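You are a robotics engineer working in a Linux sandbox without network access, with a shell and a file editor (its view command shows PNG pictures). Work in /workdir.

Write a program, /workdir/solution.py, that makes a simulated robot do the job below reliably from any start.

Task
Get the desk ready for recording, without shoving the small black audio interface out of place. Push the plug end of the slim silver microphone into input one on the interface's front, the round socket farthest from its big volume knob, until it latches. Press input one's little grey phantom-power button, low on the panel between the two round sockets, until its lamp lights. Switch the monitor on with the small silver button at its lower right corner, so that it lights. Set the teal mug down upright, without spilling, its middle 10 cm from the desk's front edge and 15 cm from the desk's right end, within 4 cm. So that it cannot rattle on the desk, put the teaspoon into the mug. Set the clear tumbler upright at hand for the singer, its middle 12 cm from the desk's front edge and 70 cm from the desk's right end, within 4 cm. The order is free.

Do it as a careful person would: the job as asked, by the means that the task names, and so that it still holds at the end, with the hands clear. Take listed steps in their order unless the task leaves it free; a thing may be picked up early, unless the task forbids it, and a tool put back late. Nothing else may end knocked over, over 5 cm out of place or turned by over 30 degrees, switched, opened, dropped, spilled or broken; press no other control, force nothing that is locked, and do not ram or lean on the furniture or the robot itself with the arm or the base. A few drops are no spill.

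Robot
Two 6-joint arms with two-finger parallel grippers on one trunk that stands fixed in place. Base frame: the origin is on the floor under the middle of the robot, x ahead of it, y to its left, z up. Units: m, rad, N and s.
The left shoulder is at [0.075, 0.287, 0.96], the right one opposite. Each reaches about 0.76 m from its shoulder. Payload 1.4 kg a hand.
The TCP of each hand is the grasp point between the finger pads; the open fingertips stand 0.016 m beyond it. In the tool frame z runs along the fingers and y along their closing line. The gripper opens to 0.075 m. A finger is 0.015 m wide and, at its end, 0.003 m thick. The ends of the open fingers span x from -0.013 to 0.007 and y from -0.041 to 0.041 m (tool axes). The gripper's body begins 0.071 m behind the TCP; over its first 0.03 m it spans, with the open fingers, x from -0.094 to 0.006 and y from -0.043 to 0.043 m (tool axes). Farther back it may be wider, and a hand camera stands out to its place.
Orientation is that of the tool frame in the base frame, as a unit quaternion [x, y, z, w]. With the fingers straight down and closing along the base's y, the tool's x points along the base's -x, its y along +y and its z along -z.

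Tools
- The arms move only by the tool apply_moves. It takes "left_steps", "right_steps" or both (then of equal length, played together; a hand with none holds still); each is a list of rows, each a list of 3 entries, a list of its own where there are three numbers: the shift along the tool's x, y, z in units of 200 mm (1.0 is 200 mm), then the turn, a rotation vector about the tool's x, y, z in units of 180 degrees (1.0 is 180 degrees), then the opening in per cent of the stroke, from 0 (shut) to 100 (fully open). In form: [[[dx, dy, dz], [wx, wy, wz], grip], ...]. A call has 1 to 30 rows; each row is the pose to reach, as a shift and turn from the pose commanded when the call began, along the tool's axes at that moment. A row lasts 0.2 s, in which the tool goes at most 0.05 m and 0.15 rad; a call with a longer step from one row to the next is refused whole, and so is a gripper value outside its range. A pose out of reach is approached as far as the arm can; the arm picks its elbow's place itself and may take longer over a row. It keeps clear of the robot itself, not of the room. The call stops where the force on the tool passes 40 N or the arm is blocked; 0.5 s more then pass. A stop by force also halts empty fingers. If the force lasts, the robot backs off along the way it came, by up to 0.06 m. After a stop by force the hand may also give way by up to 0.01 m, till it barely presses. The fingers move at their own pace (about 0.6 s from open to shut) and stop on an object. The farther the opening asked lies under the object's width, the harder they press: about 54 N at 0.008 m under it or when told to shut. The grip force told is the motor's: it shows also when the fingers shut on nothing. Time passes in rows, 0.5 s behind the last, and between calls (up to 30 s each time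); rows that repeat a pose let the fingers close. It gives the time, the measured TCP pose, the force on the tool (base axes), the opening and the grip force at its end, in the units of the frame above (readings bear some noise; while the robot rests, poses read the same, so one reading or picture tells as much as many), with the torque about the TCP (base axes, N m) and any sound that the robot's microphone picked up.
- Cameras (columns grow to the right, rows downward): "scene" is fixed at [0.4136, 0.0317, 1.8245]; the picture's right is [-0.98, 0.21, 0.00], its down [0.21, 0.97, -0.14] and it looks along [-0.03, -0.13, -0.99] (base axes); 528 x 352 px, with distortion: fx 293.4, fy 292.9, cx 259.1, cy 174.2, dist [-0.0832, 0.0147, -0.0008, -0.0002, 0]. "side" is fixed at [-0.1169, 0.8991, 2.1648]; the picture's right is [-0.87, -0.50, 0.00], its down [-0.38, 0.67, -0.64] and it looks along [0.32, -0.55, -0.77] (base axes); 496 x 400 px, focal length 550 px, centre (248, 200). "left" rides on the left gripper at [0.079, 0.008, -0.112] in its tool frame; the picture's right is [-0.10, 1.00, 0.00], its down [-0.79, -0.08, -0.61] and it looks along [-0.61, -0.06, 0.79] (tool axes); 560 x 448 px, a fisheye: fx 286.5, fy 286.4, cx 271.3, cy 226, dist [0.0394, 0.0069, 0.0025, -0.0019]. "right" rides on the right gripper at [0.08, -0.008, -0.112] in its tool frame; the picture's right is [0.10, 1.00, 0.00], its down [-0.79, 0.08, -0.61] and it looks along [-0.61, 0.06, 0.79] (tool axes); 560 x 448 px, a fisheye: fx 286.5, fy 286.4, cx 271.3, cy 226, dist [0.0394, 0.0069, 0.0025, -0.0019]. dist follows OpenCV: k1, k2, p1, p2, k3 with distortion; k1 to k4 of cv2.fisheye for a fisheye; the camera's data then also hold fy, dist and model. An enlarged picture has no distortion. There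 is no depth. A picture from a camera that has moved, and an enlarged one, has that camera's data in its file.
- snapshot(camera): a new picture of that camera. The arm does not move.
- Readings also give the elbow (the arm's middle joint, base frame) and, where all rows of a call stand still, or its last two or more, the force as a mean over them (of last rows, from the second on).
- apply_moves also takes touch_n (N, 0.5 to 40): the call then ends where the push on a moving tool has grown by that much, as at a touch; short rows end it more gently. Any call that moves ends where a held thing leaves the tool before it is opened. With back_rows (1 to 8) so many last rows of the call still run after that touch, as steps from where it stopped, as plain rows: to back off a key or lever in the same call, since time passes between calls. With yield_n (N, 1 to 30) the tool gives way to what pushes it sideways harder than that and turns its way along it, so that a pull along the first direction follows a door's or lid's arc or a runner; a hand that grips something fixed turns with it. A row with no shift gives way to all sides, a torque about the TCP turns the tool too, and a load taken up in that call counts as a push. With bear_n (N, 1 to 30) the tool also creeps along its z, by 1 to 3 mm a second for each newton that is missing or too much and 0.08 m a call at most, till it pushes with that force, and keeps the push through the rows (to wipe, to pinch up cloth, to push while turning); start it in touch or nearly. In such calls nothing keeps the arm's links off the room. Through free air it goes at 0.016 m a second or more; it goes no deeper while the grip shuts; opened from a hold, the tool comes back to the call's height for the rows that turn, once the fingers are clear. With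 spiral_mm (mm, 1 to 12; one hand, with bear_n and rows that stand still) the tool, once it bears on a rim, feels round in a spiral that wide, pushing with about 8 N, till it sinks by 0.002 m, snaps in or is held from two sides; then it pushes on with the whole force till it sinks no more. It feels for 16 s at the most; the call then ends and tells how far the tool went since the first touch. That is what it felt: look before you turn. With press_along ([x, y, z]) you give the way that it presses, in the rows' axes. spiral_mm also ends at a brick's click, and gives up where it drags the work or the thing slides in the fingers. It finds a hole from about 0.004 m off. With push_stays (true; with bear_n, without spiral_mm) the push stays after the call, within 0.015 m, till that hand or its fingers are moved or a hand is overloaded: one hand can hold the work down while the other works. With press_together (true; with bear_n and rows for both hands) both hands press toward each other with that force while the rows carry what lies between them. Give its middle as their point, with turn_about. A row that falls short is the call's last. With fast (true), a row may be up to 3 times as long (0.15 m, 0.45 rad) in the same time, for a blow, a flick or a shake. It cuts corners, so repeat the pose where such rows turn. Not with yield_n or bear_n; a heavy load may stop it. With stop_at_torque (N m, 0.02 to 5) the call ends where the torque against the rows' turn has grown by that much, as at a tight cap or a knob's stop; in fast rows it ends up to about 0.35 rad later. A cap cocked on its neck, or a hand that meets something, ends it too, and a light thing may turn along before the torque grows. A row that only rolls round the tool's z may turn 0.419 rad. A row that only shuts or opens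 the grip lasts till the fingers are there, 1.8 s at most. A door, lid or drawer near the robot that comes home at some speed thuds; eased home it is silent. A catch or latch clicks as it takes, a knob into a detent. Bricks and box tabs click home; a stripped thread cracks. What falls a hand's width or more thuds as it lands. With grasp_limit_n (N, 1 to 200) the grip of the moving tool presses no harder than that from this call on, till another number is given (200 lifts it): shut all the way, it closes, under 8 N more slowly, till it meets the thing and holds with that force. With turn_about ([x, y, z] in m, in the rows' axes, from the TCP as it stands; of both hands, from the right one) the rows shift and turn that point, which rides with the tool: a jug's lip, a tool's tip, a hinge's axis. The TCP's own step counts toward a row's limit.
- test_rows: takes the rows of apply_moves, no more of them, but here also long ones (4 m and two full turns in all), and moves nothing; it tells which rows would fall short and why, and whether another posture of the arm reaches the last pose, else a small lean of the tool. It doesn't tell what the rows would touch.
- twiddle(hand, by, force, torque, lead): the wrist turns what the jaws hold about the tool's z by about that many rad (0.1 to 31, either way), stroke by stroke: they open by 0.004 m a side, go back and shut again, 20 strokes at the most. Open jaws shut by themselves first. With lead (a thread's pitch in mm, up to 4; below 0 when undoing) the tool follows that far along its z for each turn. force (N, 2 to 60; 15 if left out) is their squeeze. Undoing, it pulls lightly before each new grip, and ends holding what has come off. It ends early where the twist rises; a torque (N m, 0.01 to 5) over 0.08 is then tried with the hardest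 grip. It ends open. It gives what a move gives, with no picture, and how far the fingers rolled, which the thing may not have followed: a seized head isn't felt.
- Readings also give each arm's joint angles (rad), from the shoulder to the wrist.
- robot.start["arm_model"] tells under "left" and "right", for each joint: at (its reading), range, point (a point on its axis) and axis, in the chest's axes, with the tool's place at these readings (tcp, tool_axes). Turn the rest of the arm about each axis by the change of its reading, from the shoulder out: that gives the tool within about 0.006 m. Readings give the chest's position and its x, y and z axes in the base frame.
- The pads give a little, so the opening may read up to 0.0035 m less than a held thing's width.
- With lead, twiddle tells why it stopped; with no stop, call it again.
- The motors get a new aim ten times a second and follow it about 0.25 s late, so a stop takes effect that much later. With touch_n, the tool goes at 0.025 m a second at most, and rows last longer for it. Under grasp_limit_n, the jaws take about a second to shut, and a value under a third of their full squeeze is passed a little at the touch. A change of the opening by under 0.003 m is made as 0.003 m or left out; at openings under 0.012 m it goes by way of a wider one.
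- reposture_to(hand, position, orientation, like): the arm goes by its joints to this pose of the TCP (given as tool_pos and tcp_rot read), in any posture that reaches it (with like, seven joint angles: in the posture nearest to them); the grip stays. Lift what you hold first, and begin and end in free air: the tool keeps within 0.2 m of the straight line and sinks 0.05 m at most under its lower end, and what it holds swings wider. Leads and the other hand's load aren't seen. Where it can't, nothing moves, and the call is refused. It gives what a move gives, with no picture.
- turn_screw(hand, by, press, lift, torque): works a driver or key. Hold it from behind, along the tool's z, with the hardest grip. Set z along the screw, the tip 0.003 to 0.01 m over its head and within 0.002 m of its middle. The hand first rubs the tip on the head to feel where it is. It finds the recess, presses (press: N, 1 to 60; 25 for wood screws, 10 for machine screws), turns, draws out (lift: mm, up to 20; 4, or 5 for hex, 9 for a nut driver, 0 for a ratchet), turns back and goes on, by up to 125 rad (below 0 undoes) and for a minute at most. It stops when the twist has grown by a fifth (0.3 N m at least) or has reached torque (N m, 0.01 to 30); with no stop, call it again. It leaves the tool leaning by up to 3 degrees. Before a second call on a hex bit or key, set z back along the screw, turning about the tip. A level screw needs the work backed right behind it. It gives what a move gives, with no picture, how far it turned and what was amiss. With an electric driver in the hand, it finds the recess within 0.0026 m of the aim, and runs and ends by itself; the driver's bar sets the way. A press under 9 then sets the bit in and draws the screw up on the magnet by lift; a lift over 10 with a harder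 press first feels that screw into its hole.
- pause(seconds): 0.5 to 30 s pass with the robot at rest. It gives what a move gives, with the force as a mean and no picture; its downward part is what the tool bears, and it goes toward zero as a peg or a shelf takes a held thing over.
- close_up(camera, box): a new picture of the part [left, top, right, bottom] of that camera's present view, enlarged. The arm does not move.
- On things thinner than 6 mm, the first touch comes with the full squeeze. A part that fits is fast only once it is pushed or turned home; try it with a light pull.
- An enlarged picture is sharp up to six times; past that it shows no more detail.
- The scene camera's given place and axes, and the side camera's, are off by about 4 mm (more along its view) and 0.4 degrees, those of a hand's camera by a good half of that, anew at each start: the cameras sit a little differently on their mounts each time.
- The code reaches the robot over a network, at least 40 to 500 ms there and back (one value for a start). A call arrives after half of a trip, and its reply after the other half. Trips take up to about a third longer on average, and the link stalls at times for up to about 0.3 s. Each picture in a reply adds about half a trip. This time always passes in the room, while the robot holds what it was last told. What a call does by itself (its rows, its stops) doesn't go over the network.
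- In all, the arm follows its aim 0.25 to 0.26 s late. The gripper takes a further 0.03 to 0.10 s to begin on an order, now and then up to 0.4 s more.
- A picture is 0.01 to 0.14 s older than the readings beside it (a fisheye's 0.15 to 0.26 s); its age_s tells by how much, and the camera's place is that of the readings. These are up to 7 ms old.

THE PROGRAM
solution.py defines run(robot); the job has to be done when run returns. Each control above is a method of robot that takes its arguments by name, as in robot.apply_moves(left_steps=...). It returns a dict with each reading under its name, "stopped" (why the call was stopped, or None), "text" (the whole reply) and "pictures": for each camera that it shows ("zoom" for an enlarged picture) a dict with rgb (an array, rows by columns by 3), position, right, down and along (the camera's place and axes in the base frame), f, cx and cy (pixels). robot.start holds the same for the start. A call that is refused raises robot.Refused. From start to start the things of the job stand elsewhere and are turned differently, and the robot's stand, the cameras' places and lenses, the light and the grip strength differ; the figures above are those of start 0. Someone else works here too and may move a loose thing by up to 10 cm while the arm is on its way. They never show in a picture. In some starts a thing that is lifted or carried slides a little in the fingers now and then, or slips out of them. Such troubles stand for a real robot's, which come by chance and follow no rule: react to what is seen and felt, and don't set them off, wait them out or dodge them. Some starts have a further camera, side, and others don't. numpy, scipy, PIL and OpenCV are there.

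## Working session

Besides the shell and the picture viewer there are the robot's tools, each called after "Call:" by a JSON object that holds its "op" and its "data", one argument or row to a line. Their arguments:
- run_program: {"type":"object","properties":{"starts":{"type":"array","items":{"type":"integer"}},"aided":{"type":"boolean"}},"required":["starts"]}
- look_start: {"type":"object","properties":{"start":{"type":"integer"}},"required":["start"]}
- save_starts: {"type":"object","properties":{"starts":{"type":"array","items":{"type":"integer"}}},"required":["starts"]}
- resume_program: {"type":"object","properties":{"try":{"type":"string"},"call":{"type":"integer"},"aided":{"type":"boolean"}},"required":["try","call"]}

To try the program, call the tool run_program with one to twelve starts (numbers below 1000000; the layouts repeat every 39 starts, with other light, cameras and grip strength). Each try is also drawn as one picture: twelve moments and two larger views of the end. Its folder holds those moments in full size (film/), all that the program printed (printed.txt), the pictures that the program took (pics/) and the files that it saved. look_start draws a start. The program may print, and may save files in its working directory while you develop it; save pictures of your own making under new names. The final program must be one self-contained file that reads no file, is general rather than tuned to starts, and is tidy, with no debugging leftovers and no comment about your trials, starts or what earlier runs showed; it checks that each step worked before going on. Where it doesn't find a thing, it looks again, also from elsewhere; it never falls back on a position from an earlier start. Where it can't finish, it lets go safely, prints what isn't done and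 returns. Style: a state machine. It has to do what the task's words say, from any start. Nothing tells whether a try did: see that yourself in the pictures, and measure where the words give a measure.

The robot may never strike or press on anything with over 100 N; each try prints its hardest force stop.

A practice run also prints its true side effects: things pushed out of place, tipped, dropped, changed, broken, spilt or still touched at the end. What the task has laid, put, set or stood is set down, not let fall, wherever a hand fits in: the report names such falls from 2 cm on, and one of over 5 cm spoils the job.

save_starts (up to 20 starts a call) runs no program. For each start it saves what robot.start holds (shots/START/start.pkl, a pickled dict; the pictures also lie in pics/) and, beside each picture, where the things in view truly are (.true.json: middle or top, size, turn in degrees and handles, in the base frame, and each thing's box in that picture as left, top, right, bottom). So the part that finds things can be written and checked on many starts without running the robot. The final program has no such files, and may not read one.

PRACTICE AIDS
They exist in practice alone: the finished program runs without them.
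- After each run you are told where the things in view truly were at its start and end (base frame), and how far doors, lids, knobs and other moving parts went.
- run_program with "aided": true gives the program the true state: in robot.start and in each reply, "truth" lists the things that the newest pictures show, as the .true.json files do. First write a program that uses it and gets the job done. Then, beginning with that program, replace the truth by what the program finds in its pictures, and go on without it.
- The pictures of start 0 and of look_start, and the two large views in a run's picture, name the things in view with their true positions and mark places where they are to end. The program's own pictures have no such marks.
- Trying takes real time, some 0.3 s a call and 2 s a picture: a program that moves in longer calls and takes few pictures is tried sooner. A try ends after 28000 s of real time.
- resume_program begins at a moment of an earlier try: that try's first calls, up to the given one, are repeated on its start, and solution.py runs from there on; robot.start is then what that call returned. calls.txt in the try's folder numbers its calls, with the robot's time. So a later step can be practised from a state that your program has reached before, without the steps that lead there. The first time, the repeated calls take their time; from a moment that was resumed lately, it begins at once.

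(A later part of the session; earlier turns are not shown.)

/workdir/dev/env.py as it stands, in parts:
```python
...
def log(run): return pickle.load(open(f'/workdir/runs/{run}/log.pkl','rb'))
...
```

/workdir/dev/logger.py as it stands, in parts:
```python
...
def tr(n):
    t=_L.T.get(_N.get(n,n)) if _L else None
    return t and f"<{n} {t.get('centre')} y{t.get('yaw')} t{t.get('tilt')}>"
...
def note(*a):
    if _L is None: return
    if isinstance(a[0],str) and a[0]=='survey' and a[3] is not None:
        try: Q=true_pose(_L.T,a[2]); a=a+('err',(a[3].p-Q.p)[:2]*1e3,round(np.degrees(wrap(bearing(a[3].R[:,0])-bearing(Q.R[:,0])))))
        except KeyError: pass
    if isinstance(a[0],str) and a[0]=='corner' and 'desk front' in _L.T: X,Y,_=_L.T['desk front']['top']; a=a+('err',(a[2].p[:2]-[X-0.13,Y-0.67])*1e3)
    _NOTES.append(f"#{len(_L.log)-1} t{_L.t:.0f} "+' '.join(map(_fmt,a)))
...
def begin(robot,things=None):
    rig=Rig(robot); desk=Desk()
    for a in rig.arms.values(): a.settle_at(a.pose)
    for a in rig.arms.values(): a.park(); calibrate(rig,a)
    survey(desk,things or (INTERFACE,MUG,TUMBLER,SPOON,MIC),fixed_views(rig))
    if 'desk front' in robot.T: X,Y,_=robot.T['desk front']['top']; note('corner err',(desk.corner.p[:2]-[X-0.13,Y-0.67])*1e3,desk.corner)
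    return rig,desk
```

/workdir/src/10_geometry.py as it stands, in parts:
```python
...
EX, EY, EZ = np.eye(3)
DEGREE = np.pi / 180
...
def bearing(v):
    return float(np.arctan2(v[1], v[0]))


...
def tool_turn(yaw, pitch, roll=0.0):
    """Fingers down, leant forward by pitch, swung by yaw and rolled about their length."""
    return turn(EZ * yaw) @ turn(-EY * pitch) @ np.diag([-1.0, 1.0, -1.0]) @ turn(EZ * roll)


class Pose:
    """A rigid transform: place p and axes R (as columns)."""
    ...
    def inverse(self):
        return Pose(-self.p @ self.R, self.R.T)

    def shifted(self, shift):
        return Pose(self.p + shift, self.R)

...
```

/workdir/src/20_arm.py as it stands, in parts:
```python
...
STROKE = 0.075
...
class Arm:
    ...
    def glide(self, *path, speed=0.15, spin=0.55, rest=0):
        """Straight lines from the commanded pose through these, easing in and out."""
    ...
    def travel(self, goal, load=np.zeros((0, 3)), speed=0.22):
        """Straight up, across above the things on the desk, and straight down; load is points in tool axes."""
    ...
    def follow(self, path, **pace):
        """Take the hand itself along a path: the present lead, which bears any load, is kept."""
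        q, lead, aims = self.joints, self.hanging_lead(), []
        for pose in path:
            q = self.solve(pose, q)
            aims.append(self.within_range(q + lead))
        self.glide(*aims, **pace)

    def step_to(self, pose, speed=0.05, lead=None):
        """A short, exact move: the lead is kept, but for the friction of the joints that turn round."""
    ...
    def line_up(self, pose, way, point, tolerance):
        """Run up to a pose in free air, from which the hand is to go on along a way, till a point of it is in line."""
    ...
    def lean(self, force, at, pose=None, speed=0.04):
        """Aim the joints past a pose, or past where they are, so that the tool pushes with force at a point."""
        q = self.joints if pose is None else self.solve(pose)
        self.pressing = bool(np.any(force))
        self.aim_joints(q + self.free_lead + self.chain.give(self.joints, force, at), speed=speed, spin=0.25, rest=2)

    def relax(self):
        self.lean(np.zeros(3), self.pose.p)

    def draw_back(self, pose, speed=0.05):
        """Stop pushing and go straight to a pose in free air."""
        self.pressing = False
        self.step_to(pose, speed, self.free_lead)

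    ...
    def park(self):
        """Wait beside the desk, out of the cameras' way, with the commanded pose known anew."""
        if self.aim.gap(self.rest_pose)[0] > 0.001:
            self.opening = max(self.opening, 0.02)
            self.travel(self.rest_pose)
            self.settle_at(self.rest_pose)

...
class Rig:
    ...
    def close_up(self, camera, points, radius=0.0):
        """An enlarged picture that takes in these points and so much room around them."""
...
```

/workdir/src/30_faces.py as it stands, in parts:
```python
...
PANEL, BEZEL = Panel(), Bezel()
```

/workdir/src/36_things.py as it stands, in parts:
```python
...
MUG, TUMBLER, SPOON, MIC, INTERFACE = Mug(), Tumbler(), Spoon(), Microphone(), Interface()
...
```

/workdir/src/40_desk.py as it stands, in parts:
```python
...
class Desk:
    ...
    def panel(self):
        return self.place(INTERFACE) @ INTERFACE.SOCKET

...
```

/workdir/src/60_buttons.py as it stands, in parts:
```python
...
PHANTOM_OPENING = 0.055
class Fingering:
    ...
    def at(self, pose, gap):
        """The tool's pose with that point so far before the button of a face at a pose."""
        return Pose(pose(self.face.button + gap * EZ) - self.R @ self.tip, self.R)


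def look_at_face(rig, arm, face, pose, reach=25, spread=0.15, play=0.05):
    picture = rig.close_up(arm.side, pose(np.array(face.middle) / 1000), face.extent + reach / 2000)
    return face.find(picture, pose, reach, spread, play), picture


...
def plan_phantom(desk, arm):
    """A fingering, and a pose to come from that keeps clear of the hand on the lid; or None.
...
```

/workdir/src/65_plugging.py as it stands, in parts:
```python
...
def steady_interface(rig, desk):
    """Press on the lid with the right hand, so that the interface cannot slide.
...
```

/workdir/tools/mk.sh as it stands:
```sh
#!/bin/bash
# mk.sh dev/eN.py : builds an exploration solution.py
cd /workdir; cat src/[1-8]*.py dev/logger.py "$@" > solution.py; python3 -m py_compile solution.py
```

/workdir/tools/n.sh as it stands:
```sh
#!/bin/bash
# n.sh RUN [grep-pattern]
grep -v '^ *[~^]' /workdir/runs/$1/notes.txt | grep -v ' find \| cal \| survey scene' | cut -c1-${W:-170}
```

```bash
cd /workdir; cat > /tmp/t2.py <<'E'
import pickle,glob
for d in sorted(glob.glob('runs/0[0-3]*/log.pkl')):
    try: L=pickle.load(open(d,'rb'))
    except Exception as e: continue
    out=[]
    for i,it in enumerate(L):
        r=it[-1] if isinstance(it,tuple) else it
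        if isinstance(r,dict):
            for t in r.get('truth',[]) or []:
                if t['name']=='input one phantom power button' and t['now']>0.0002: out.append((i,round(r.get('time',0),1),t['now']))
    if out: print(d,out[:14])
E
python3 /tmp/t2.py | cut -c1-400; ls dev; ls runs/037_start45; sed -n 1,5p runs/037_start45/calls.txt; cat dev/c1.py
```

```text
runs/008_start0/log.pkl [(28, 43.2, 0.0006), (29, 0, 0.0006)]
runs/010_start0/log.pkl [(23, 51.5, 0.001), (24, 0, 0.001), (25, 53.6, 0.0015), (26, 0, 0.0015), (27, 55.7, 0.0015), (28, 0, 0.0015), (29, 57.8, 0.0015), (30, 0, 0.0015), (31, 60.0, 0.0015), (32, 0, 0.0015), (33, 63.5, 0.0013)]
runs/012_start3/log.pkl [(61, 96.2, 0.0015), (68, 104.9, 0.0015)]
runs/020_start0/log.pkl [(22, 146.7, 0.0015), (23, 150.4, 0.0015), (24, 0, 0.0015), (25, 0, 0.0015), (26, 152.6, 0.0015)]
runs/021_start0/log.pkl [(4, 147.2, 0.0003), (5, 0, 0.0003), (6, 149.2, 0.0012), (7, 0, 0.0012), (8, 151.0, 0.0011), (13, 159.4, 0.0015), (14, 0, 0.0015), (15, 161.2, 0.0015)]
runs/022_start0/log.pkl [(4, 147.5, 0.0003), (5, 0, 0.0003), (6, 149.5, 0.0009), (7, 0, 0.0009), (8, 152.7, 0.001)]
runs/023_start0/log.pkl [(4, 147.3, 0.0003), (5, 0, 0.0004), (6, 149.2, 0.0015), (7, 0, 0.0015), (8, 151.2, 0.0015), (9, 0, 0.0015), (10, 153.2, 0.0015), (11, 0, 0.0015), (12, 155.2, 0.0015), (13, 0, 0.0015), (14, 157.2, 0.0015), (15, 0, 0.0015), (16, 164.3, 0.0015)]
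runs/030_start0/log.pkl [(50, 82.9, 0.0013)]
runs/032_start9/log.pkl [(370, 613.7, 0.0015), (466, 775.1, 0.0009)]
runs/033_start5/log.pkl [(59, 89.2, 0.0015), (68, 103.6, 0.0015), (77, 118.0, 0.0006)]
runs/035_start1/log.pkl [(130, 208.1, 0.0015)]
runs/035_start9/log.pkl [(182, 310.4, 0.0009)]
runs/036_start1/log.pkl [(124, 198.8, 0.0007), (125, 200.3, 0.0015)]
runs/036_start11/log.pkl [(146, 234.5, 0.0007), (147, 236.0, 0.0014)]
runs/036_start9/log.pkl [(194, 329.7, 0.0003), (195, 331.4, 0.0008), (196, 333.0, 0.0009)]
V.pkl
V2.pkl
a2.py
a3.py
a4.py
a5.py
aims.py
b1.py
c1.py
core.py
e1.py
e10.py
e11.py
e12.py
e13.py
e14.py
e15.py
e16.py
e17.py
e18.py
e19.py
e2.py
e20.py
e3.py
e4.py
e5.py
e6.py
e7.py
e8.py
e9.py
env.py
f1.py
f2.py
f3.py
f4.py
fr.py
ft.py
ft2.py
ft3.py
h1.py
h2.py
h3.py
h4.py
head.txt
jl.py
lay.py
logger.py
m1.py
main.py
mon.py
mt.py
o1.py
o2.py
p0.pkl
p1.py
p2.py
p3.py
pan0.py
pan1.py
pan2.py
pm.py
pt.py
reach.py
reach2.py
s1.py
s2.py
s3.py
t.py
x1.py
x2.py
calls.txt
film
film.png
log.pkl
notes.txt
pics
printed.txt
solution.py
1 0.8 s reposture_to
2 1.6 s reposture_to
3 6.6 s apply_moves
4 7.7 s apply_moves
5 8.4 s reposture_to
def heard(rig): return rig.reply.get('heard','')
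def calibrate(rig,arm):
    pic=rig.close_up(arm.side,arm.pose([[0.005,-0.04,0.013],[0.005,0.04,0.013]]),0.016)
    o=camera_offset(pic,arm.pose,arm.width); print(arm.side,'cam',None if o is None else o*1e3)
    if o is not None: arm.mount=arm.mount.shifted(o)
def lean(arm,q,force,at,speed=0.04,**k):
    aim=np.clip(q+arm.chain.give(arm.joints,force,at),arm.chain.low,arm.chain.high)
    return arm.run(arm.joint_path(arm.solve(arm.aim),aim),speed,spin=0.25,rest=2,**k)
def box(rig,robot):
    rig.snapshot('scene'); t=truth(robot.log[-1][2]).get('audio interface'); return t and (t['centre'],t['yaw'],t['tilt'])
def hold(rig,P,N,robot):
    R=rig.right; R.opening=0
    spot=P([0.03,0.0215,-0.05])
    for pitch in range(30,60,5):
        Rm=tool_turn(D(62),D(pitch)); p=Pose(spot-Rm@TIP,Rm)
        if R.chain.solve(p.shifted([0.01,0.01,0.03]),margin=0.05) is not None: break
    swing(R,p.shifted([0,0,0.12])); R.glide(p.shifted([0,0,0.035]),speed=0.08); R.glide(p.shifted([0,0,0.02]),speed=0.03,rest=2)
    f0=R.force; a0=R.aim; z0=R.pose.p[2]; lead=R.lead()
    for i in range(1,12):
        R.run([a0.shifted([0,0,-0.004*i])],0.03,rest=1)
        if R.pose.p[2]-(z0-0.004*i)>0.004: break
    print('touch',((R.pose(TIP)-spot)*1e3).round(1),R.force-f0)
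    for f in (2,3,4,6,9,14,N):
        st=lean(R,R.joints+lead,-f*EZ,R.pose(TIP)); print(f,st,((R.pose(TIP)-spot)*1e3).round(1),R.force-f0)
    print(box(rig,robot)); return lead
def approach(arm,pose,back,lead=None,rows=3,**k):
    q=arm.solve(pose); way=q-arm.solve(pose.shifted(back),q); way=np.sign(way)*np.maximum(np.abs(way),0.012+2*FRICTION_LAG)
    aim=q+(arm.lead() if lead is None else lead); F=arm.chain.forward
    arm.run([F(aim-way)],0.06,rest=1); arm.play([F(aim-way*(1-(i+1)/rows)) for i in range(rows)]+[F(aim)],**k)
    return (arm.pose.p-pose.p)*1e3
def which(robot):
    import glob,json
    p=np.array(robot.start['pictures']['scene']['position'])
    for s in range(39):
        q=np.array(json.load(open(glob.glob(f'/workdir/shots/{s}/pics/*scene.json')[0]))['position'])
        if np.abs(p-q).max()<2e-3: return s
def touch_top(R,spot,yaw,pitches):
    R.opening=0
    for pitch in pitches:
        Rm=tool_turn(D(yaw),D(pitch)); p=Pose(spot-Rm@TIP,Rm)
        if R.chain.solve(p.shifted([0.01,0.01,0.03]),margin=0.05) is not None: break
    swing(R,p.shifted([0,0,0.10])); R.glide(p.shifted([0,0,0.035]),speed=0.08); R.glide(p.shifted([0,0,0.02]),speed=0.03,rest=2)
    a0=R.aim; z0=R.pose.p[2]; lead=R.lead()
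    for i in range(1,12):
        R.run([a0.shifted([0,0,-0.004*i])],0.03,rest=1)
        if R.pose.p[2]-(z0-0.004*i)>0.004: break
    return lead
def settle(rig,P,robot):
    R=rig.right; lead=touch_top(R,P([0.13,0.0215,-0.02]),35,range(25,60,5)); way=-P.R[:,0]; z0=R.pose(TIP)[2]
    for d,f in [(2,0),(6,0),(6,2),(6,3),(6,4),(6,4),(6,5),(6,5)]:
        lean(R,R.joints+lead,-d*EZ+f*way,R.pose(TIP))
        if R.pose(TIP)[2]<z0-0.008: break
    lean(R,R.joints+lead,0*EZ,R.pose(TIP)); R.glide(R.aim.shifted([0,0,0.05]),speed=0.05); print('settled',box(rig,robot))
    return true_panel(truth(robot.log[-1][2]))
def resumed(robot,*parts):
    Lg=[]
    for run,call in zip(parts[::2],parts[1::2]): Lg+=pickle.load(open(f'/workdir/runs/{run}/log.pkl','rb'))[1 if Lg else 0:call+1]
    call=len(Lg); now=robot.start; robot.start=Lg[0][2]; rig=Rig(robot); T={}
    for n,k,r in Lg[1:call+1]:
        if 'left_tool_pos' in r: rig.reply=r
        T.update(truth(r))
        for s,a in rig.arms.items():
            if n=='reposture_to' and k['hand']==s: a.aim=Pose(k['position'],Rotation.from_quat(k['orientation']).as_matrix())
            if n=='apply_moves' and s+'_steps' in k:
                row=k[s+'_steps'][-1]; a.opening=row[2]/100*STROKE
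                a.aim=a.pose if r['stopped'] else a.aim@Pose(np.array(row[0])*0.2,turn(np.array(row[1])*np.pi))
            if r.get('tag')=='cal' and k['camera']==s:
                o=camera_offset(rig._picture(s,r['pictures']['zoom']),a.pose,a.width)
                if o is not None: a.mount=a.mount.shifted(o)
    if 'left_tool_pos' in now: rig.reply=now
    return rig,T
seat=lambda P,gap: P@Pose([0,0,gap],np.c_[EY,-EX,EZ])
H0=Pose([-0.0446,0.0005,0.0407],squared_up(np.array([[-0.5672,-0.0972,0.8178],[-0.182,0.9832,-0.0094],[-0.8032,-0.1542,-0.5754]])))
def measure(rig,P,H,play=0.03,first=False):
    L,R,robot=rig.left,rig.right,rig.robot
    pic=rig.close_up('left',np.r_[P([[0.095,0,0],[-0.02,0.02,0]]),(L.pose@H)([[0,0,0.11]])],0.012); robot.log[-1][2]['tag']='ins'
    P=PANEL.find(pic,P,reach=20,spread=0.07,play=play)
    M,sh=trace(pic,L.pose@H,mic_edges,[0.004,0.003,0.004,0.02,0.04,0.2],[0.005,0.003,0.0015,0.001,0.001]) if first else trace(pic,L.pose@H,mic_edges,[0.002,0.001,0.002,0.01,0.02,0.1],[0.002,0.001,0.001]); d=seat(P,0).inverse()@M
    t=truth(robot.log[-1][2]).get('audio interface',{})
    print(len(robot.log)-1,(d.p*1e3).round(1),np.degrees(turn_of(d.R)).round(0),round(sh,2),(L.force@P.R).round(0),R.force.round(0),t.get('centre'),t.get('yaw'),heard(rig))
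    return P,L.pose.inverse()@M,d
def told(rig): print(rig.reply['time'],[l for l in rig.reply['text'].split('\n') if not any(w in l for w in ('time:','_tool_pos','_tcp_rot','_moment','_gripper','_joint','_elbow','chest','allow a turn','right_'))])
def inhand(rig,H):
    L=rig.left; pic=rig.close_up('left',(L.pose@H)([[0,0,0.0],[0,0,0.12]]),0.03); rig.robot.log[-1][2]['tag']='mic'
    fits=[trace(pic,L.pose@H@Pose([0,0,z],np.eye(3)),mic_edges,[0.002,0.003,0.004,0.02,0.04,0.2],[0.004,0.002,0.001,0.001]) for z in (-0.006,-0.003,0,0.003,0.006)]
    M,sh=max(fits,key=lambda f:f[1]); print('inhand',[(round(f[1],2),((L.pose@H).inverse()(f[0].p)*1e3).round(1).tolist()) for f in fits]); return L.pose.inverse()@M
```

```bash
cd /workdir; cat > /tmp/t2.py <<'E'
import pickle,glob
for d in sorted(glob.glob('runs/0[0-3]*/log.pkl')):
    try: L=pickle.load(open(d,'rb'))
    except Exception as e: continue
    for nm in ('monitor power button','input one phantom power button'):
      out=[]
      for i,it in enumerate(L):
        r=it[-1] if isinstance(it,tuple) else it
        if isinstance(r,dict):
            for t in r.get('truth',[]) or []:
                if t['name']==nm and (t['now']>0.0002 or 'click' in str(r.get('heard'))) and r.get('time'): out.append((i,round(r.get('time',0),1),t['now']*1e3,r.get('heard','')))
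      if out: print(d[5:-8],nm[:7],out[:9])
E
python3 /tmp/t2.py | cut -c1-330; grep -h 'lamp' runs/03[1-6]*/notes.txt | tr '\n' ';' | cut -c1-1200
```

```text
008_start0 monitor [(30, 45.3, -0.0, 'click')]
008_start0 input o [(28, 43.2, 0.6, ''), (30, 45.3, 0.1, 'click')]
010_start0 input o [(23, 51.5, 1.0, 'click'), (25, 53.6, 1.5, ''), (27, 55.7, 1.5, ''), (29, 57.8, 1.5, ''), (31, 60.0, 1.5, ''), (33, 63.5, 1.3, '')]
012_start3 monitor [(68, 104.9, -0.0, 'click')]
012_start3 input o [(61, 96.2, 1.5, 'click'), (68, 104.9, 1.5, 'click')]
020_start0 monitor [(50, 191.9, 1.3, 'click'), (52, 193.7, 1.3, '')]
020_start0 input o [(22, 146.7, 1.5, 'click, click'), (23, 150.4, 1.5, ''), (26, 152.6, 1.5, ''), (33, 163.4, -0.0, 'click, click'), (50, 191.9, -0.0, 'click')]
021_start0 monitor [(6, 149.2, -0.0, 'click'), (8, 151.0, -0.0, 'click'), (13, 159.4, -0.0, 'click')]
021_start0 input o [(4, 147.2, 0.3, ''), (6, 149.2, 1.2, 'click'), (8, 151.0, 1.1, 'click'), (13, 159.4, 1.5, 'click'), (15, 161.2, 1.5, '')]
022_start0 monitor [(6, 149.5, -0.0, 'click'), (26, 183.8, -0.0, 'click')]
022_start0 input o [(4, 147.5, 0.3, ''), (6, 149.5, 0.9, 'click'), (8, 152.7, 1.0, ''), (26, 183.8, -0.0, 'click')]
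023_start0 monitor [(6, 149.2, -0.0, 'click'), (32, 193.2, -0.0, 'click, click'), (34, 195.2, -0.0, 'click')]
023_start0 input o [(4, 147.3, 0.3, ''), (6, 149.2, 1.5, 'click'), (8, 151.2, 1.5, ''), (10, 153.2, 1.5, ''), (12, 155.2, 1.5, ''), (14, 157.2, 1.5, ''), (16, 164.3, 1.5, ''), (32, 193.2, -0.0, 'click, click'), (34, 195.2, -0.0, 'click')]
030_start0 input o [(50, 82.9, 1.3, 'click')]
032_start9 monitor [(616, 1026.9, 1.5, 'click'), (617, 1028.3, 1.1, 'click')]
032_start9 input o [(370, 613.7, 1.5, 'click, click'), (466, 775.1, 0.9, 'click')]
033_start1 monitor [(56, 90.4, 0.9, 'click'), (57, 92.2, -0.0, 'click, click, click')]
033_start5 monitor [(68, 103.6, -0.0, 'click')]
033_start5 input o [(59, 89.2, 1.5, 'click, click'), (68, 103.6, 1.5, 'click'), (77, 118.0, 0.6, '')]
034_start0 input o [(82, 134.5, -0.0, 'click')]
034_start4 input o [(81, 149.6, -0.0, 'click'), (93, 169.5, -0.0, 'click')]
035_start1 monitor [(130, 208.1, -0.0, 'click, click')]
035_start1 input o [(130, 208.1, 1.5, 'click, click')]
035_start9 input o [(182, 310.4, 0.9, 'click')]
036_start1 monitor [(125, 200.3, -0.0, 'click'), (273, 452.3, 0.3, ''), (274, 453.6, 1.1, 'click')]
036_start1 input o [(124, 198.8, 0.7, ''), (125, 200.3, 1.5, 'click')]
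036_start10 monitor [(571, 925.2, 1.3, 'click')]
036_start11 monitor [(230, 380.0, 0.9, ''), (231, 381.3, 1.0, 'click')]
036_start11 input o [(146, 234.5, 0.7, ''), (147, 236.0, 1.4, 'click'), (231, 381.3, -0.0, 'click')]
036_start9 monitor [(286, 495.8, 0.9, 'click')]
036_start9 input o [(194, 329.7, 0.3, ''), (195, 331.4, 0.8, ''), (196, 333.0, 0.9, 'click'), (197, 335.4, -0.0, 'click, click'), (286, 495.8, -0.0, 'click')]
#418 t729 lamp [251.3 244.4 247.5] [146.2 144.9 169.1];#419 t731 lamp [251.3 244.4 247.5] [146.2 144.9 169.1];#609 t1016 lamp [ 86.3 85. 108. ] [225.3 205.8 199.2];#661 t1100 lamp [200.7 190.7 192.3] [186.1 170.4 166.6];#662 t1102 lamp [200.7 190.7 192.3] [186.1 170.4 166.6];#51 t82 lamp [ 85.9 90.8 123.6] [204. 198.7 203.1];#58 t92 lamp [205.2 198.6 203.4] [217.8 217.3 227.1];#63 t100 lamp [214.5 208.2 213.2] [225.2 224.8 234.1];#74 t115 lamp [204.1 197.8 202.7] [225.1 225.1 233.4];#85 t129 lamp [213.7 207.1 212.6] [227.4 227. 235.6];#100 t151 lamp [223. 215.5 220.7] [235.8 235.4 242.5];#115 t173 lamp [221.4 214.8 220.9] [226.5 226.5 235.7];#122 t184 lamp [209.2 203.1 208.2] [225.2 225. 233.8];#127 t192 lamp [197.6 192.2 198. ] [212.2 212.3 222.7];#142 t214 lamp [202.7 196.3 200.5] [138.2 138.5 155.9];#283 t447 lamp 88 210;#298 t472 lamp 86 204;#316 t501 lamp 96 229;#334 t530 lamp 91 216;#349 t556 lamp 90 214;#364 t581 lamp 79 192;#379 t606 lamp 84 200;#397 t636 lamp 93 216;#257 t426 lamp 79 197;#280 t460 lamp 78 192;#296 t483 lamp 77 192;#312 t506 lamp 78 193;#328 t530 lamp 74 185;#344 t554 lamp 77 191;#360 t578 lamp 71 178;#376 t601 lamp 75 185;#339 t608 lamp 59 145;#355 t636 la
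```

```bash
cd /workdir; cat dev/env.py | head -60; python3 - <<'E'
import pickle
L=pickle.load(open('/workdir/runs/037_start52/log.pkl','rb'))
for i in range(136,192):
    n,k,r=L[i]; print(i,n,r.get('by',[])[1:5],r.get('heard',''),sep=' ',end=' | ')
E
```

```text
import pickle,glob,json,sys,time
def note(*a): pass
for _f in sorted(glob.glob("/workdir/src/[1-8]*.py")): exec(compile(open(_f).read(),_f,"exec"))
np.set_printoptions(precision=4, suppress=True, linewidth=200); D=np.radians
def log(run): return pickle.load(open(f'/workdir/runs/{run}/log.pkl','rb'))
def pic(r): return Picture(list(r['pictures'].values())[0])
def tagged(run,tag): return [pic(r) for n,k,r in log(run) if r.get('tag')==tag]
def truth(r): return {t['name']:t for t in r.get('truth',[])}
def flat(p,pose,a0,a1,b0,b1,s):
    A,B=np.meshgrid(np.arange(a0,a1,1/s),np.arange(b1,b0,-1/s))
    im=p.sample(p.pixel(pose(np.stack([A,B,0*A],-1)/1e3))).copy()
    return im
def ticks(im,a0,a1,b0,b1,s,step=10):
    im=im.copy()
    for A in range(int(np.ceil(a0/step)*step),int(a1),step): x=int((A-a0)*s); cv2.putText(im,str(A),(x+1,10),0,0.35,(255,255,0)); cv2.line(im,(x,0),(x,14),(255,255,0))
    for B in range(int(np.ceil(b0/step)*step),int(b1),step): y=int((b1-B)*s); cv2.putText(im,str(B),(0,y),0,0.35,(255,255,0)); cv2.line(im,(0,y),(14,y),(255,255,0))
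    return im
def show(rows,name='a'):
    rows=[np.hstack([cv2.copyMakeBorder(i,0,max(j.shape[0] for j in r)-i.shape[0],0,0,0) for i in r]) if isinstance(r,list) else r for r in rows]
    W=max(r.shape[1] for r in rows); cv2.imwrite(f'/workdir/view/{name}.png',np.vstack([cv2.copyMakeBorder(r,0,0,0,W-r.shape[1],0) for r in rows])[:,:,::-1])
def grid(ims,cols,name='a'): show([ims[i:i+cols] for i in range(0,len(ims),cols)],name)
def true_panel(T):
    g=T['audio interface']; a=heading(np.radians(g['yaw'])); R=turn(a*np.radians(g['tilt']-90))@np.c_[a,EZ,np.cross(a,EZ)]
    return Pose(np.array(g['centre'])-R@[0.0895,0.0005,-0.0645],R)
def true_bezel(T):
    o=np.array(T['desk front']['top'])-[0.385,0.25,0.728]
    return Pose(o+[0.722,0.135,0.868],turn(-EZ*0.195)@np.c_[-EY,EZ,-EX])
def overlay(p,pose,edges_of,im=None,k=1):
    im=(p.rgb.copy() if k==1 else cv2.resize(p.rgb,None,fx=k,fy=k,interpolation=cv2.INTER_CUBIC)) if im is None else im
    for line,_,_ in edges_of(pose.inverse()(p.pose.p)):
        for q in p.pixel(pose(line)):
            if np.all(np.abs(q)<5000): cv2.circle(im,tuple(np.round(((q+0.5)*k-0.5)).astype(int)),1,(0,255,0),-1)
    return im
def tool_of(r,side): return Pose(r[side+'_tool_pos'],Rotation.from_quat(r[side+'_tcp_rot']).as_matrix())
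def withtool(run,side):
    last=None
    for i,(n,k,r) in enumerate(log(run)):
        if 'left_tool_pos' in r: last=r
        if n in('snapshot','close_up') and k['camera']==side: yield i,r.get('tag'),pic(r),tool_of(last,side),last[side+'_gripper_width']
def true_mic(T):
    return Pose(np.array(T['condenser microphone']['centre'])+[0.08,0,0],np.c_[EZ,EY,-EX])
def layout(s):
    T={}
    for f in sorted(glob.glob(f'/workdir/shots/{s%39}/pics/*.true.json')):
        for t in json.load(open(f))['things']: T.setdefault(t['name'],t)
    return T
S=[3,5,6,10,14,17,24,26,27,30,33,36]
def ortho(ps,z,g):
    P=Pose([0.42,0,z],np.c_[-EY,EX,EZ]); out=None
    for p in ps:
        f,seen=flattened(p,P,560,290,g)
        out=f*seen[...,None] if out is None else np.where(seen[...,None],f,out)
    return out
def true_pose(T,th):
    if th is MUG:
        t=T['mug']; h=heading(D(t['yaw'])); return Pose(np.r_[(np.array(t['centre'])-0.019*h)[:2],0.823],turn(EZ*D(t['yaw'])))
    if th is TUMBLER: return Pose(np.r_[T['tumbler']['centre'][:2],0.82],np.eye(3))
    if th is SPOON: return Pose(T['teaspoon']['centre'],turn(EZ*D(T['teaspoon']['yaw'])))
    if th is MIC: return Pose(T['condenser microphone']['centre'],np.eye(3))
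    t=T['audio interface']; return Pose(t['centre'],turn(EZ*D(t['yaw']+90)))
136 apply_moves ['play', 'glide', 'touch_down', 'steady_interface']  | 137 apply_moves ['play', 'glide', 'touch_down', 'steady_interface']  | 138 apply_moves ['play', 'glide', 'touch_down', 'steady_interface']  | 139 apply_moves ['play', 'glide', 'touch_down', 'steady_interface']  | 140 apply_moves ['play', 'glide', 'aim_joints', 'lean']  | 141 apply_moves ['play', 'glide', 'aim_joints', 'lean']  | 142 apply_moves ['play', 'glide', 'travel', 'press_phantom']  | 143 apply_moves ['play', 'glide', 'travel', 'press_phantom']  | 144 apply_moves ['play', 'glide', 'follow', 'press_phantom']  | 145 close_up ['close_up', 'look_at_face', 'press_phantom', 'switch_phantom_on']  | 146 apply_moves ['play', 'glide', 'step_to', 'press']  | 147 close_up ['close_up', 'look_at_face', 'press', 'press_phantom']  | 148 apply_moves ['play', 'glide', 'run_up', 'line_up']  | 149 apply_moves ['play', 'run_up', 'line_up', 'press']  | 150 close_up ['close_up', 'look_at_face', 'press', 'press_phantom']  | 151 apply_moves ['play', 'glide', 'aim_joints', 'lean'] click | 152 apply_moves ['play', 'glide', 'step_to', 'draw_back']  | 153 close_up ['close_up', 'press_phantom', 'switch_phantom_on', 'run']  | 154 apply_moves ['play', 'glide', 'press_phantom', 'switch_phantom_on']  | 155 apply_moves ['play', 'glide', 'travel', 'reach_for_microphone']  | 156 apply_moves ['play', 'glide', 'travel', 'reach_for_microphone']  | 157 apply_moves ['play', 'glide', 'travel', 'reach_for_microphone']  | 158 close_up ['close_up', 'look_at', 'look_from_hand', 'reach_for_microphone']  | 159 apply_moves ['play', 'glide', 'step_to', 'pick_microphone']  | 160 close_up ['close_up', 'look_at', 'pick_microphone', 'plug_microphone']  | 161 apply_moves ['play',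 'glide', 'step_to', 'pick_microphone']  | 162 apply_moves ['play', 'glide', 'step_to', 'pick_microphone']  | 163 apply_moves ['play', 'grip', 'pick_microphone', 'plug_microphone']  | 164 apply_moves ['play', 'glide', 'pick_microphone', 'plug_microphone']  | 165 close_up ['close_up', 'look_in_hand', 'plug_microphone', 'plug_in']  | 166 apply_moves ['play', 'glide', 'follow', 'approach']  | 167 close_up ['close_up', 'measure', 'approach', 'plug_microphone']  | 168 apply_moves ['play', 'glide', 'step_to', 'approach']  | 169 close_up ['close_up', 'measure', 'approach', 'plug_microphone']  | 170 apply_moves ['play', 'glide', 'run_up', 'line_up']  | 171 apply_moves ['play', 'run_up', 'line_up', 'approach']  | 172 apply_moves ['play', 'glide', 'run_up', 'line_up']  | 173 apply_moves ['play', 'run_up', 'line_up', 'approach']  | 174 apply_moves ['play', 'glide', 'run_up', 'line_up']  | 175 apply_moves ['play', 'run_up', 'line_up', 'approach']  | 176 close_up ['close_up', 'measure', 'approach', 'plug_microphone']  | 177 apply_moves ['play', 'glide', 'run_up', 'enter']  | 178 apply_moves ['play', 'run_up', 'enter', 'plug_microphone']  | 179 apply_moves ['play', 'glide', 'run_up', 'enter']  | 180 apply_moves ['play', 'run_up', 'enter', 'plug_microphone']  | 181 apply_moves ['play', 'glide', 'aim_joints', 'lean']  | 182 close_up ['close_up', 'measure', 'enter', 'plug_microphone']  | 183 apply_moves ['play', 'glide', 'aim_joints', 'lean']  | 184 close_up ['close_up', 'measure', 'latch', 'plug_microphone']  | 185 apply_moves ['play', 'glide', 'aim_joints', 'lean'] snap | 186 apply_moves ['play', 'glide', 'aim_joints', 'lean']  | 187 apply_moves ['play', 'grip', 'plug_microphone', 'plug_in']  | 188 apply_moves ['play', 'glide', 'plug_microphone', 'plug_in']  | 189 close_up ['close_up',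 'plug_microphone', 'plug_in', 'run']  | 190 apply_moves ['play', 'glide', 'travel', 'park']  | 191 apply_moves ['play', 'glide', 'travel', 'park']  | 
```

```bash
cd /workdir; cat > dev/e21.py <<'E'
def main(robot):
    rig,desk=begin(robot,(INTERFACE,MUG,TUMBLER,SPOON,MIC))
    arm=rig.left; panel=desk.panel()
    steady_interface(rig,desk)
    def views(tag):
        arm.opening=STROKE
        n=panel.R[:,2]
        for k,(off,pitch,yaw) in enumerate(((panel([0.05,0.05,0.10]),50,-10),(panel([0.0,0.03,0.07]),45,-30))):
            arm.travel(Pose(off,tool_turn(bearing(-n)+yaw*DEGREE,pitch*DEGREE)))
            arm.glide(arm.aim,rest=3)
            p=rig.close_up('left',panel([[-0.03,-0.03,0],[0.2,0.03,0],[0.2,0.02,-0.1],[-0.03,0.02,-0.1]]),0.005); robot.log[-1][2]['tag']=tag
            p=rig.close_up('left',panel([[-0.025,-0.025,0],[0.06,0.025,0]]),0.005); robot.log[-1][2]['tag']=tag
        arm.park()
        for cam in ('scene','side'):
            if cam in robot.start['pictures']: rig.close_up(cam,panel([0.09,0,-0.04]),0.13); robot.log[-1][2]['tag']=tag
    views('before')
    fingering,gate=plan_phantom(desk,arm)
    arm.opening=PHANTOM_OPENING; arm.travel(gate)
    arm.follow([fingering.at(panel, 0.045).shifted(0.01 * EZ)], speed=0.08, rest=2)
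    pose=look_at_face(rig, arm, PANEL, panel, 35, 0.2, 0.15)[0]
    face, tip, standoff = fingering.face, fingering.tip, fingering.standoff
    arm.step_to(fingering.at(pose, standoff + 0.012))
    pose = look_at_face(rig, arm, face, pose, 12, 0.07)[0]
    inward = -pose.R[:, 2]
    arm.line_up(fingering.at(pose, standoff), inward, tip, 0.002)
    pose = look_at_face(rig, arm, face, pose, 10, 0.07)[0]
    arm.line_up(fingering.at(pose, standoff), inward, tip, 0.001)
    for force in (0,1,2,3,3):
        arm.lean(force * inward, arm.pose(tip), fingering.at(pose, -0.0012), speed=0.02)
        rig.close_up('left',pose([0.04,0,0]),0.07); robot.log[-1][2]['tag']='press'
        note('press',force,(pose.inverse()(arm.pose(tip)) - face.button) * 1e3,robot.T['input one phantom power button']['now']*1e3,tr('box'))
    arm.draw_back(fingering.at(pose, 0.035)); arm.glide(gate,speed=0.08)
    views('after')
    note(tr('box'))
E
tools/mk.sh dev/e21.py
```

```text
(no output)
```

Call:
{"op": "run_program", "data": {
  "starts": [0],
  "aided": true
}}

```text
start 0: the program ran to its end; ended at 132 s after 79 calls; force stops 0; side effects: interface is still touched; picture: runs/038_start0/film.png
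truly, at the start (base frame, m): audio interface middle [0.555, -0.057, 0.761], turned -84.0 degrees; mug middle [0.394, -0.339, 0.775], turned 103.0 degrees; desk front top [0.385, 0.25, 0.728], turned -90.0 degrees; teaspoon middle [0.336, -0.147, 0.735], turned 14.0 degrees; tumbler middle [0.449, 0.307, 0.774], turned -91.0 degrees; condenser microphone middle [0.332, 0.2, 0.738], turned -90.0 degrees; input one gain knob middle [0.48, 0.003, 0.78], turned to 0.0 degrees (shut 0.0, open 270.0); input two gain knob middle [0.484, -0.04, 0.781], turned to 0.0 degrees (shut 0.0, open 270.0); monitor mix knob middle [0.487, -0.059, 0.78], turned to 135.0 degrees (shut 0.0, open 270.0); main volume knob middle [0.492, -0.129, 0.776], turned to 45.0 degrees (shut 0.0, open 270.0); memory card middle [0.546, 0.182, 0.729], turned -78.0 degrees; headphone volume knob middle [0.497, -0.158, 0.783], turned to 0.0 degrees (shut 0.0, open 270.0); headphone plug middle [0.502, -0.158, 0.755], turned -84.0 degrees
truly, at the end (base frame, m): audio interface middle [0.55, -0.055, 0.762], turned -85.0 degrees; input one phantom power button middle [0.478, 0.004, 0.745], slid to -0.0 (shut 0.0, open 0.002); monitor power button middle [0.721, 0.135, 0.868], slid to -0.0 (shut 0.0, open 0.002); mug middle [0.394, -0.339, 0.775], turned 103.0 degrees; desk front top [0.385, 0.25, 0.728], turned -90.0 degrees; teaspoon middle [0.336, -0.147, 0.735], turned 14.0 degrees; tumbler middle [0.449, 0.307, 0.774], turned -91.0 degrees; input two release tab middle [0.476, -0.015, 0.773], turned to -0.0 degrees (shut 0.0, open 30.0); input two gain knob middle [0.477, -0.037, 0.768], turned to 0.0 degrees (shut 0.0, open 270.0); input one gain knob middle [0.473, 0.006, 0.763], turned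 to 0.0 degrees (shut 0.0, open 270.0); input two phantom power button middle [0.482, -0.038, 0.751], slid to -0.0 (shut 0.0, open 0.002); monitor mix knob middle [0.48, -0.055, 0.77], turned to 135.0 degrees (shut 0.0, open 270.0); input one release tab middle [0.472, 0.028, 0.768], turned to -0.0 degrees (shut 0.0, open 30.0); main volume knob middle [0.485, -0.126, 0.773], turned to 45.0 degrees (shut 0.0, open 270.0); headphone volume knob middle [0.489, -0.154, 0.783], turned to 0.0 degrees (shut 0.0, open 270.0); headphone plug middle [0.499, -0.156, 0.756], turned -85.0 degrees
truly, parts that move: input one gain knob turns from 0 (shut) to 270 (open) degrees: 0 at the start, 0 to 0 on the way, 0 at the end; input two gain knob turns from 0 (shut) to 270 (open) degrees: 0 at the start, 0 to 0 on the way, 0 at the end; monitor mix knob turns from 0 (shut) to 270 (open) degrees: 135 at the start, 135 to 135 on the way, 135 at the end; main volume knob turns from 0 (shut) to 270 (open) degrees: 45 at the start, 45 to 45 on the way, 45 at the end; headphone volume knob turns from 0 (shut) to 270 (open) degrees: 0 at the start, 0 to 0 on the way, 0 at the end; monitor power button slides from 0 (shut) to 2 (open) mm: -0 at the start, -0 to -0 on the way, -0 at the end; right speaker power switch turns from -11 (shut) to 11 (open) degrees: -11 at the start, -11 to -11 on the way, -11 at the end; enter key slides from 0 (shut) to 2 (open) mm: -0 at the start, -0 to -0 on the way, -0 at the end
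y", line 367, in glide
    self.play(poses + poses[-1:] * rest)
    ~~~~~~~~~^^^^^^^^^^^^^^^^^^^^^^^^^^^
  File "solution.py", line 352, in play
    raise Setback(f"the {self.side} arm stopped early: {reply['stopped'] or 'out of reach'}")
<run_path>.Setback: the left arm stopped early: out of reach
```

```bash
cd /workdir; W=200 tools/n.sh 038_start0 | grep -v survey | head -30; cat > /tmp/t3.py <<'E'
exec(open('/workdir/dev/env.py').read())
L=log('038_start0')
for i,(n,k,r) in enumerate(L):
    if r.get('tag'): print(i,r['tag'],k['camera'],list(r['pictures'].values())[0]['rgb'].shape)
E
python3 /tmp/t3.py
```

```text
#18 t22 corner scene [ 0.253 -0.418  0.728]y0 err [-1.7 1.8]
#22 t22 corner err [-1.7 1.8] [ 0.253 -0.418  0.728]y0
#34 t53 touch [6.8 1.4 6.5]
#36 t58 hold [-0. 10.5 -1.4] <box [0.55, -0.054, 0.762] y-84.0 t90>
#61 t105   line [ 0.386 -1.168 1.045]
#64 t109   line [ 0.372 -0.097 0.594]
#66 t112 press 0 [-0.179 -0.162 0.094] 0.6 <box [0.55, -0.054, 0.762] y-85.0 t90>
#67 t114   ! click  ['glide', 'aim_joints', 'lean', 'main']
#68 t114 press 1 [-0.102 -0.345 -1.417] 1.5 <box [0.55, -0.054, 0.762] y-84.0 t90>
#70 t116 press 2 [-0.2 -0.2 -1.8] 1.5 <box [0.55, -0.054, 0.762] y-84.0 t90>
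#72 t118 press 3 [-0.5 -0. -2.3] 1.5 <box [0.55, -0.054, 0.762] y-84.0 t90>
#74 t119 press 3 [-0.5 -0. -2.3] 1.5 <box [0.55, -0.054, 0.762] y-84.0 t90>
Traceback (most recent call last):
  File "solution.py", line 2301, in run
    try: main(_L)
  File "solution.py", line 2345, in main
    views('after')
  File "solution.py", line 2321, in views
    arm.travel(Pose(off,tool_turn(bearing(-n)+yaw*DEGREE,pitch*DEGREE)))
  File "solution.py", line 396, in travel
    self.glide(*map(self.chain.forward, down[::-1]), speed=min(speed, 0.15), rest=1)
  File "solution.py", line 367, in glide
    self.play(poses + poses[-1:] * rest)
  File "solution.py", line 352, in play
    raise Setback(f"the {self.side} arm stopped early: {reply['stopped'] or 'out of reach'}")
<run_path>.Setback: the left arm stopped early: out of reach

#79 t132 end real 219 cpu 9.36
40 before left (560, 560, 3)
41 before left (560, 560, 3)
46 before left (560, 560, 3)
47 before left (560, 560, 3)
52 before scene (354, 528, 3)
53 before side (400, 496, 3)
66 press left (560, 560, 3)
68 press left (560, 560, 3)
70 press left (560, 560, 3)
72 press left (560, 560, 3)
74 press left (560, 560, 3)
```

```bash
cd /workdir; python3 tools/pics.py 2 560 038_start0:40,41,66,74
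```

```text
4
```

View /workdir/view/a.png

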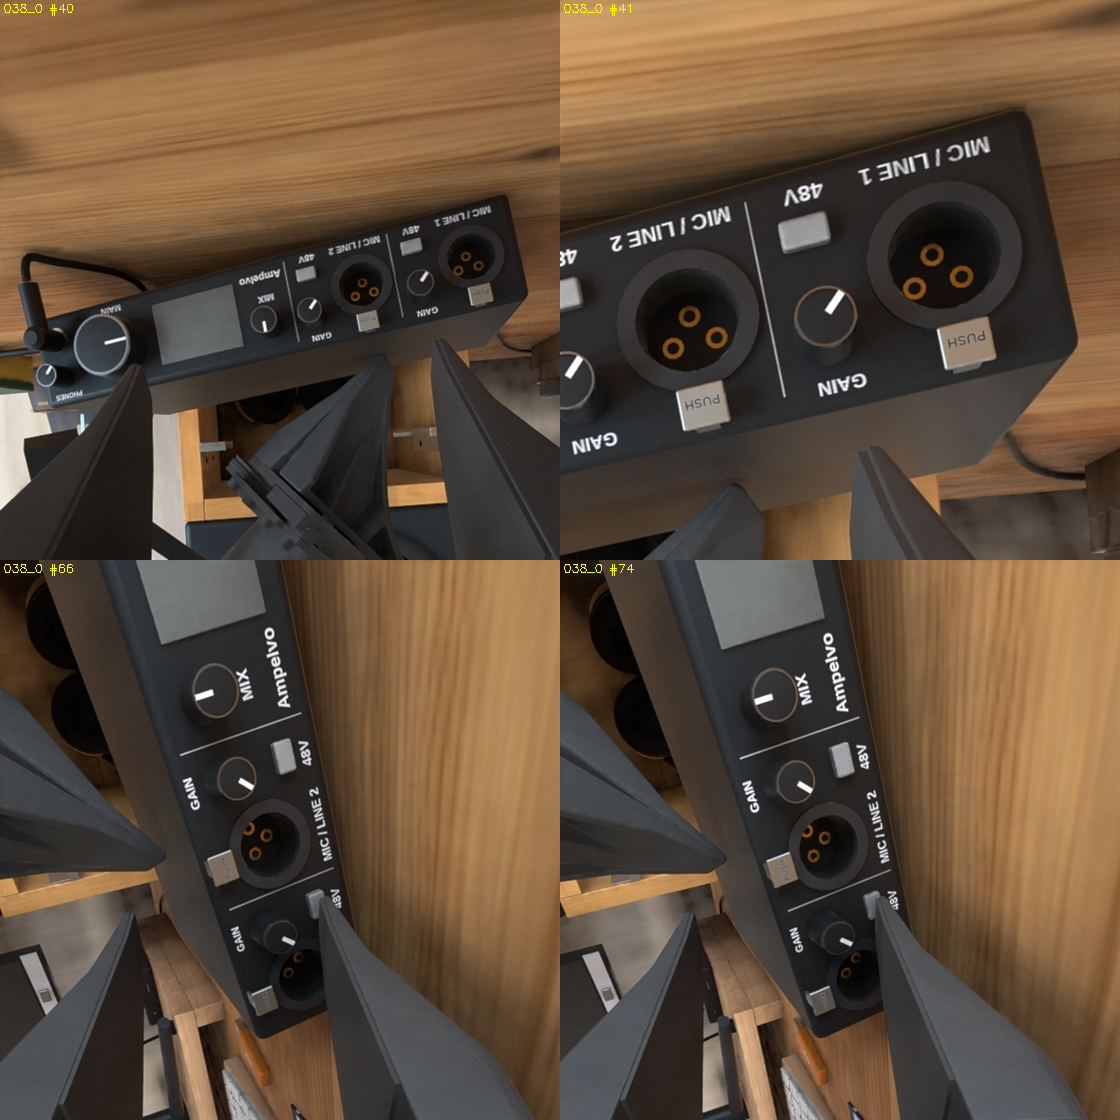

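```bash
cd /workdir; cat > dev/e21.py <<'E'
def main(robot):
    rig,desk=begin(robot,(INTERFACE,MUG,TUMBLER,SPOON,MIC))
    arm=rig.left; panel=desk.panel()
    def views(tag):
        a=rig.right; a.opening=STROKE
        n=panel.R[:,2]
        a.travel(Pose(panel([0.12,0.05,0.06]),tool_turn(bearing(-n)+10*DEGREE,45*DEGREE)))
        a.glide(a.aim,rest=3)
        for x in (0.02,0.095,0.165):
            p=rig.close_up('right',panel([[x-0.045,-0.025,0],[x+0.045,0.025,0]]),0.005); robot.log[-1][2]['tag']=tag
        a.park()
        for cam in ('scene','side'):
            if cam in robot.start['pictures']: rig.close_up(cam,panel([0.09,0,-0.04]),0.13); robot.log[-1][2]['tag']=tag
    views('before')
    steady_interface(rig,desk)
    fingering,gate=plan_phantom(desk,arm)
    arm.opening=PHANTOM_OPENING; arm.travel(gate)
    arm.follow([fingering.at(panel, 0.045).shifted(0.01 * EZ)], speed=0.08, rest=2)
    pose=look_at_face(rig, arm, PANEL, panel, 35, 0.2, 0.15)[0]
    face, tip, standoff = fingering.face, fingering.tip, fingering.standoff
    arm.step_to(fingering.at(pose, standoff + 0.012))
    pose = look_at_face(rig, arm, face, pose, 12, 0.07)[0]
    inward = -pose.R[:, 2]
    arm.line_up(fingering.at(pose, standoff), inward, tip, 0.002)
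    pose = look_at_face(rig, arm, face, pose, 10, 0.07)[0]
    arm.line_up(fingering.at(pose, standoff), inward, tip, 0.001)
    for force in (0,1,2,3,3):
        arm.lean(force * inward, arm.pose(tip), fingering.at(pose, -0.0012), speed=0.02)
        note('press',force,(pose.inverse()(arm.pose(tip)) - face.button) * 1e3,robot.T['input one phantom power button']['now']*1e3,tr('box'))
    arm.draw_back(fingering.at(pose, 0.035)); arm.glide(gate,speed=0.08)
    arm.park(); rig.right.relax(); rig.right.glide(rig.right.aim.shifted(0.04*EZ)); rig.right.park()
    views('after')
    note(tr('box'))
E
tools/mk.sh dev/e21.py
```

```text
(no output)
```

Call:
{"op": "run_program", "data": {
  "starts": [0],
  "aided": true
}}

```text
start 0: the program ran to its end; ended at 177 s after 98 calls; force stops 0; side effects: none; picture: runs/039_start0/film.png
truly, at the start (base frame, m): audio interface middle [0.555, -0.057, 0.761], turned -84.0 degrees; mug middle [0.394, -0.339, 0.775], turned 103.0 degrees; desk front top [0.385, 0.25, 0.728], turned -90.0 degrees; teaspoon middle [0.336, -0.147, 0.735], turned 14.0 degrees; tumbler middle [0.449, 0.307, 0.774], turned -91.0 degrees; condenser microphone middle [0.332, 0.2, 0.738], turned -90.0 degrees; input one gain knob middle [0.48, 0.003, 0.78], turned to 0.0 degrees (shut 0.0, open 270.0); input two gain knob middle [0.484, -0.04, 0.781], turned to 0.0 degrees (shut 0.0, open 270.0); monitor mix knob middle [0.487, -0.059, 0.78], turned to 135.0 degrees (shut 0.0, open 270.0); main volume knob middle [0.492, -0.129, 0.776], turned to 45.0 degrees (shut 0.0, open 270.0); memory card middle [0.546, 0.182, 0.729], turned -78.0 degrees; headphone volume knob middle [0.497, -0.158, 0.783], turned to 0.0 degrees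 (shut 0.0, open 270.0); headphone plug middle [0.502, -0.158, 0.755], turned -84.0 degrees
truly, at the end (base frame, m): audio interface middle [0.556, -0.058, 0.761], turned -84.0 degrees; input one phantom power button middle [0.482, 0.002, 0.762], slid to -0.0 (shut 0.0, open 0.002); mug middle [0.394, -0.339, 0.775], turned 103.0 degrees; desk front top [0.385, 0.25, 0.728], turned -90.0 degrees; teaspoon middle [0.336, -0.147, 0.735], turned 14.0 degrees; tumbler middle [0.449, 0.307, 0.774], turned -91.0 degrees
truly, parts that move: input one gain knob turns from 0 (shut) to 270 (open) degrees: 0 at the start, 0 to 0 on the way, 0 at the end; input two gain knob turns from 0 (shut) to 270 (open) degrees: 0 at the start, 0 to 0 on the way, 0 at the end; monitor mix knob turns from 0 (shut) to 270 (open) degrees: 135 at the start, 135 to 135 on the way, 135 at the end; main volume knob turns from 0 (shut) to 270 (open) degrees: 45 at the start, 45 to 45 on the way, 45 at the end; headphone volume knob turns from 0 (shut) to 270 (open) degrees: 0 at the start, 0 to 0 on the way, 0 at the end; monitor power button slides from 0 (shut) to 2 (open) mm: -0 at the start, -0 to -0 on the way, -0 at the end; right speaker power switch turns from -11 (shut) to 11 (open) degrees: -11 at the start, -11 to -11 on the way, -11 at the end; enter key slides from 0 (shut) to 2 (open) mm: -0 at the start, -0 to -0 on the way, -0 at the end
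```

```bash
cd /workdir; W=200 tools/n.sh 039_start0 | grep 'press\|click\|Setb'; python3 tools/pics.py 5 330 039_start0:views
```

```text
#70 t121   ! click  ['glide', 'aim_joints', 'lean', 'main']
#70 t121 press 0 [ 0.9 2. -0.6] 1.4 <box [0.55, -0.054, 0.762] y-85.0 t90>
#71 t123 press 1 [ 0.6 2.1 -1.1] 1.5 <box [0.55, -0.054, 0.762] y-84.0 t90>
#72 t124 press 2 [ 0.6 2. -1.6] 1.5 <box [0.55, -0.054, 0.762] y-84.0 t90>
#73 t126 press 3 [ 0.7 2.3 -2. ] 1.5 <box [0.551, -0.054, 0.762] y-84.0 t90>
#74 t127 press 3 [ 0.8 2.3 -2. ] 1.5 <box [0.551, -0.054, 0.762] y-84.0 t90>
10
```

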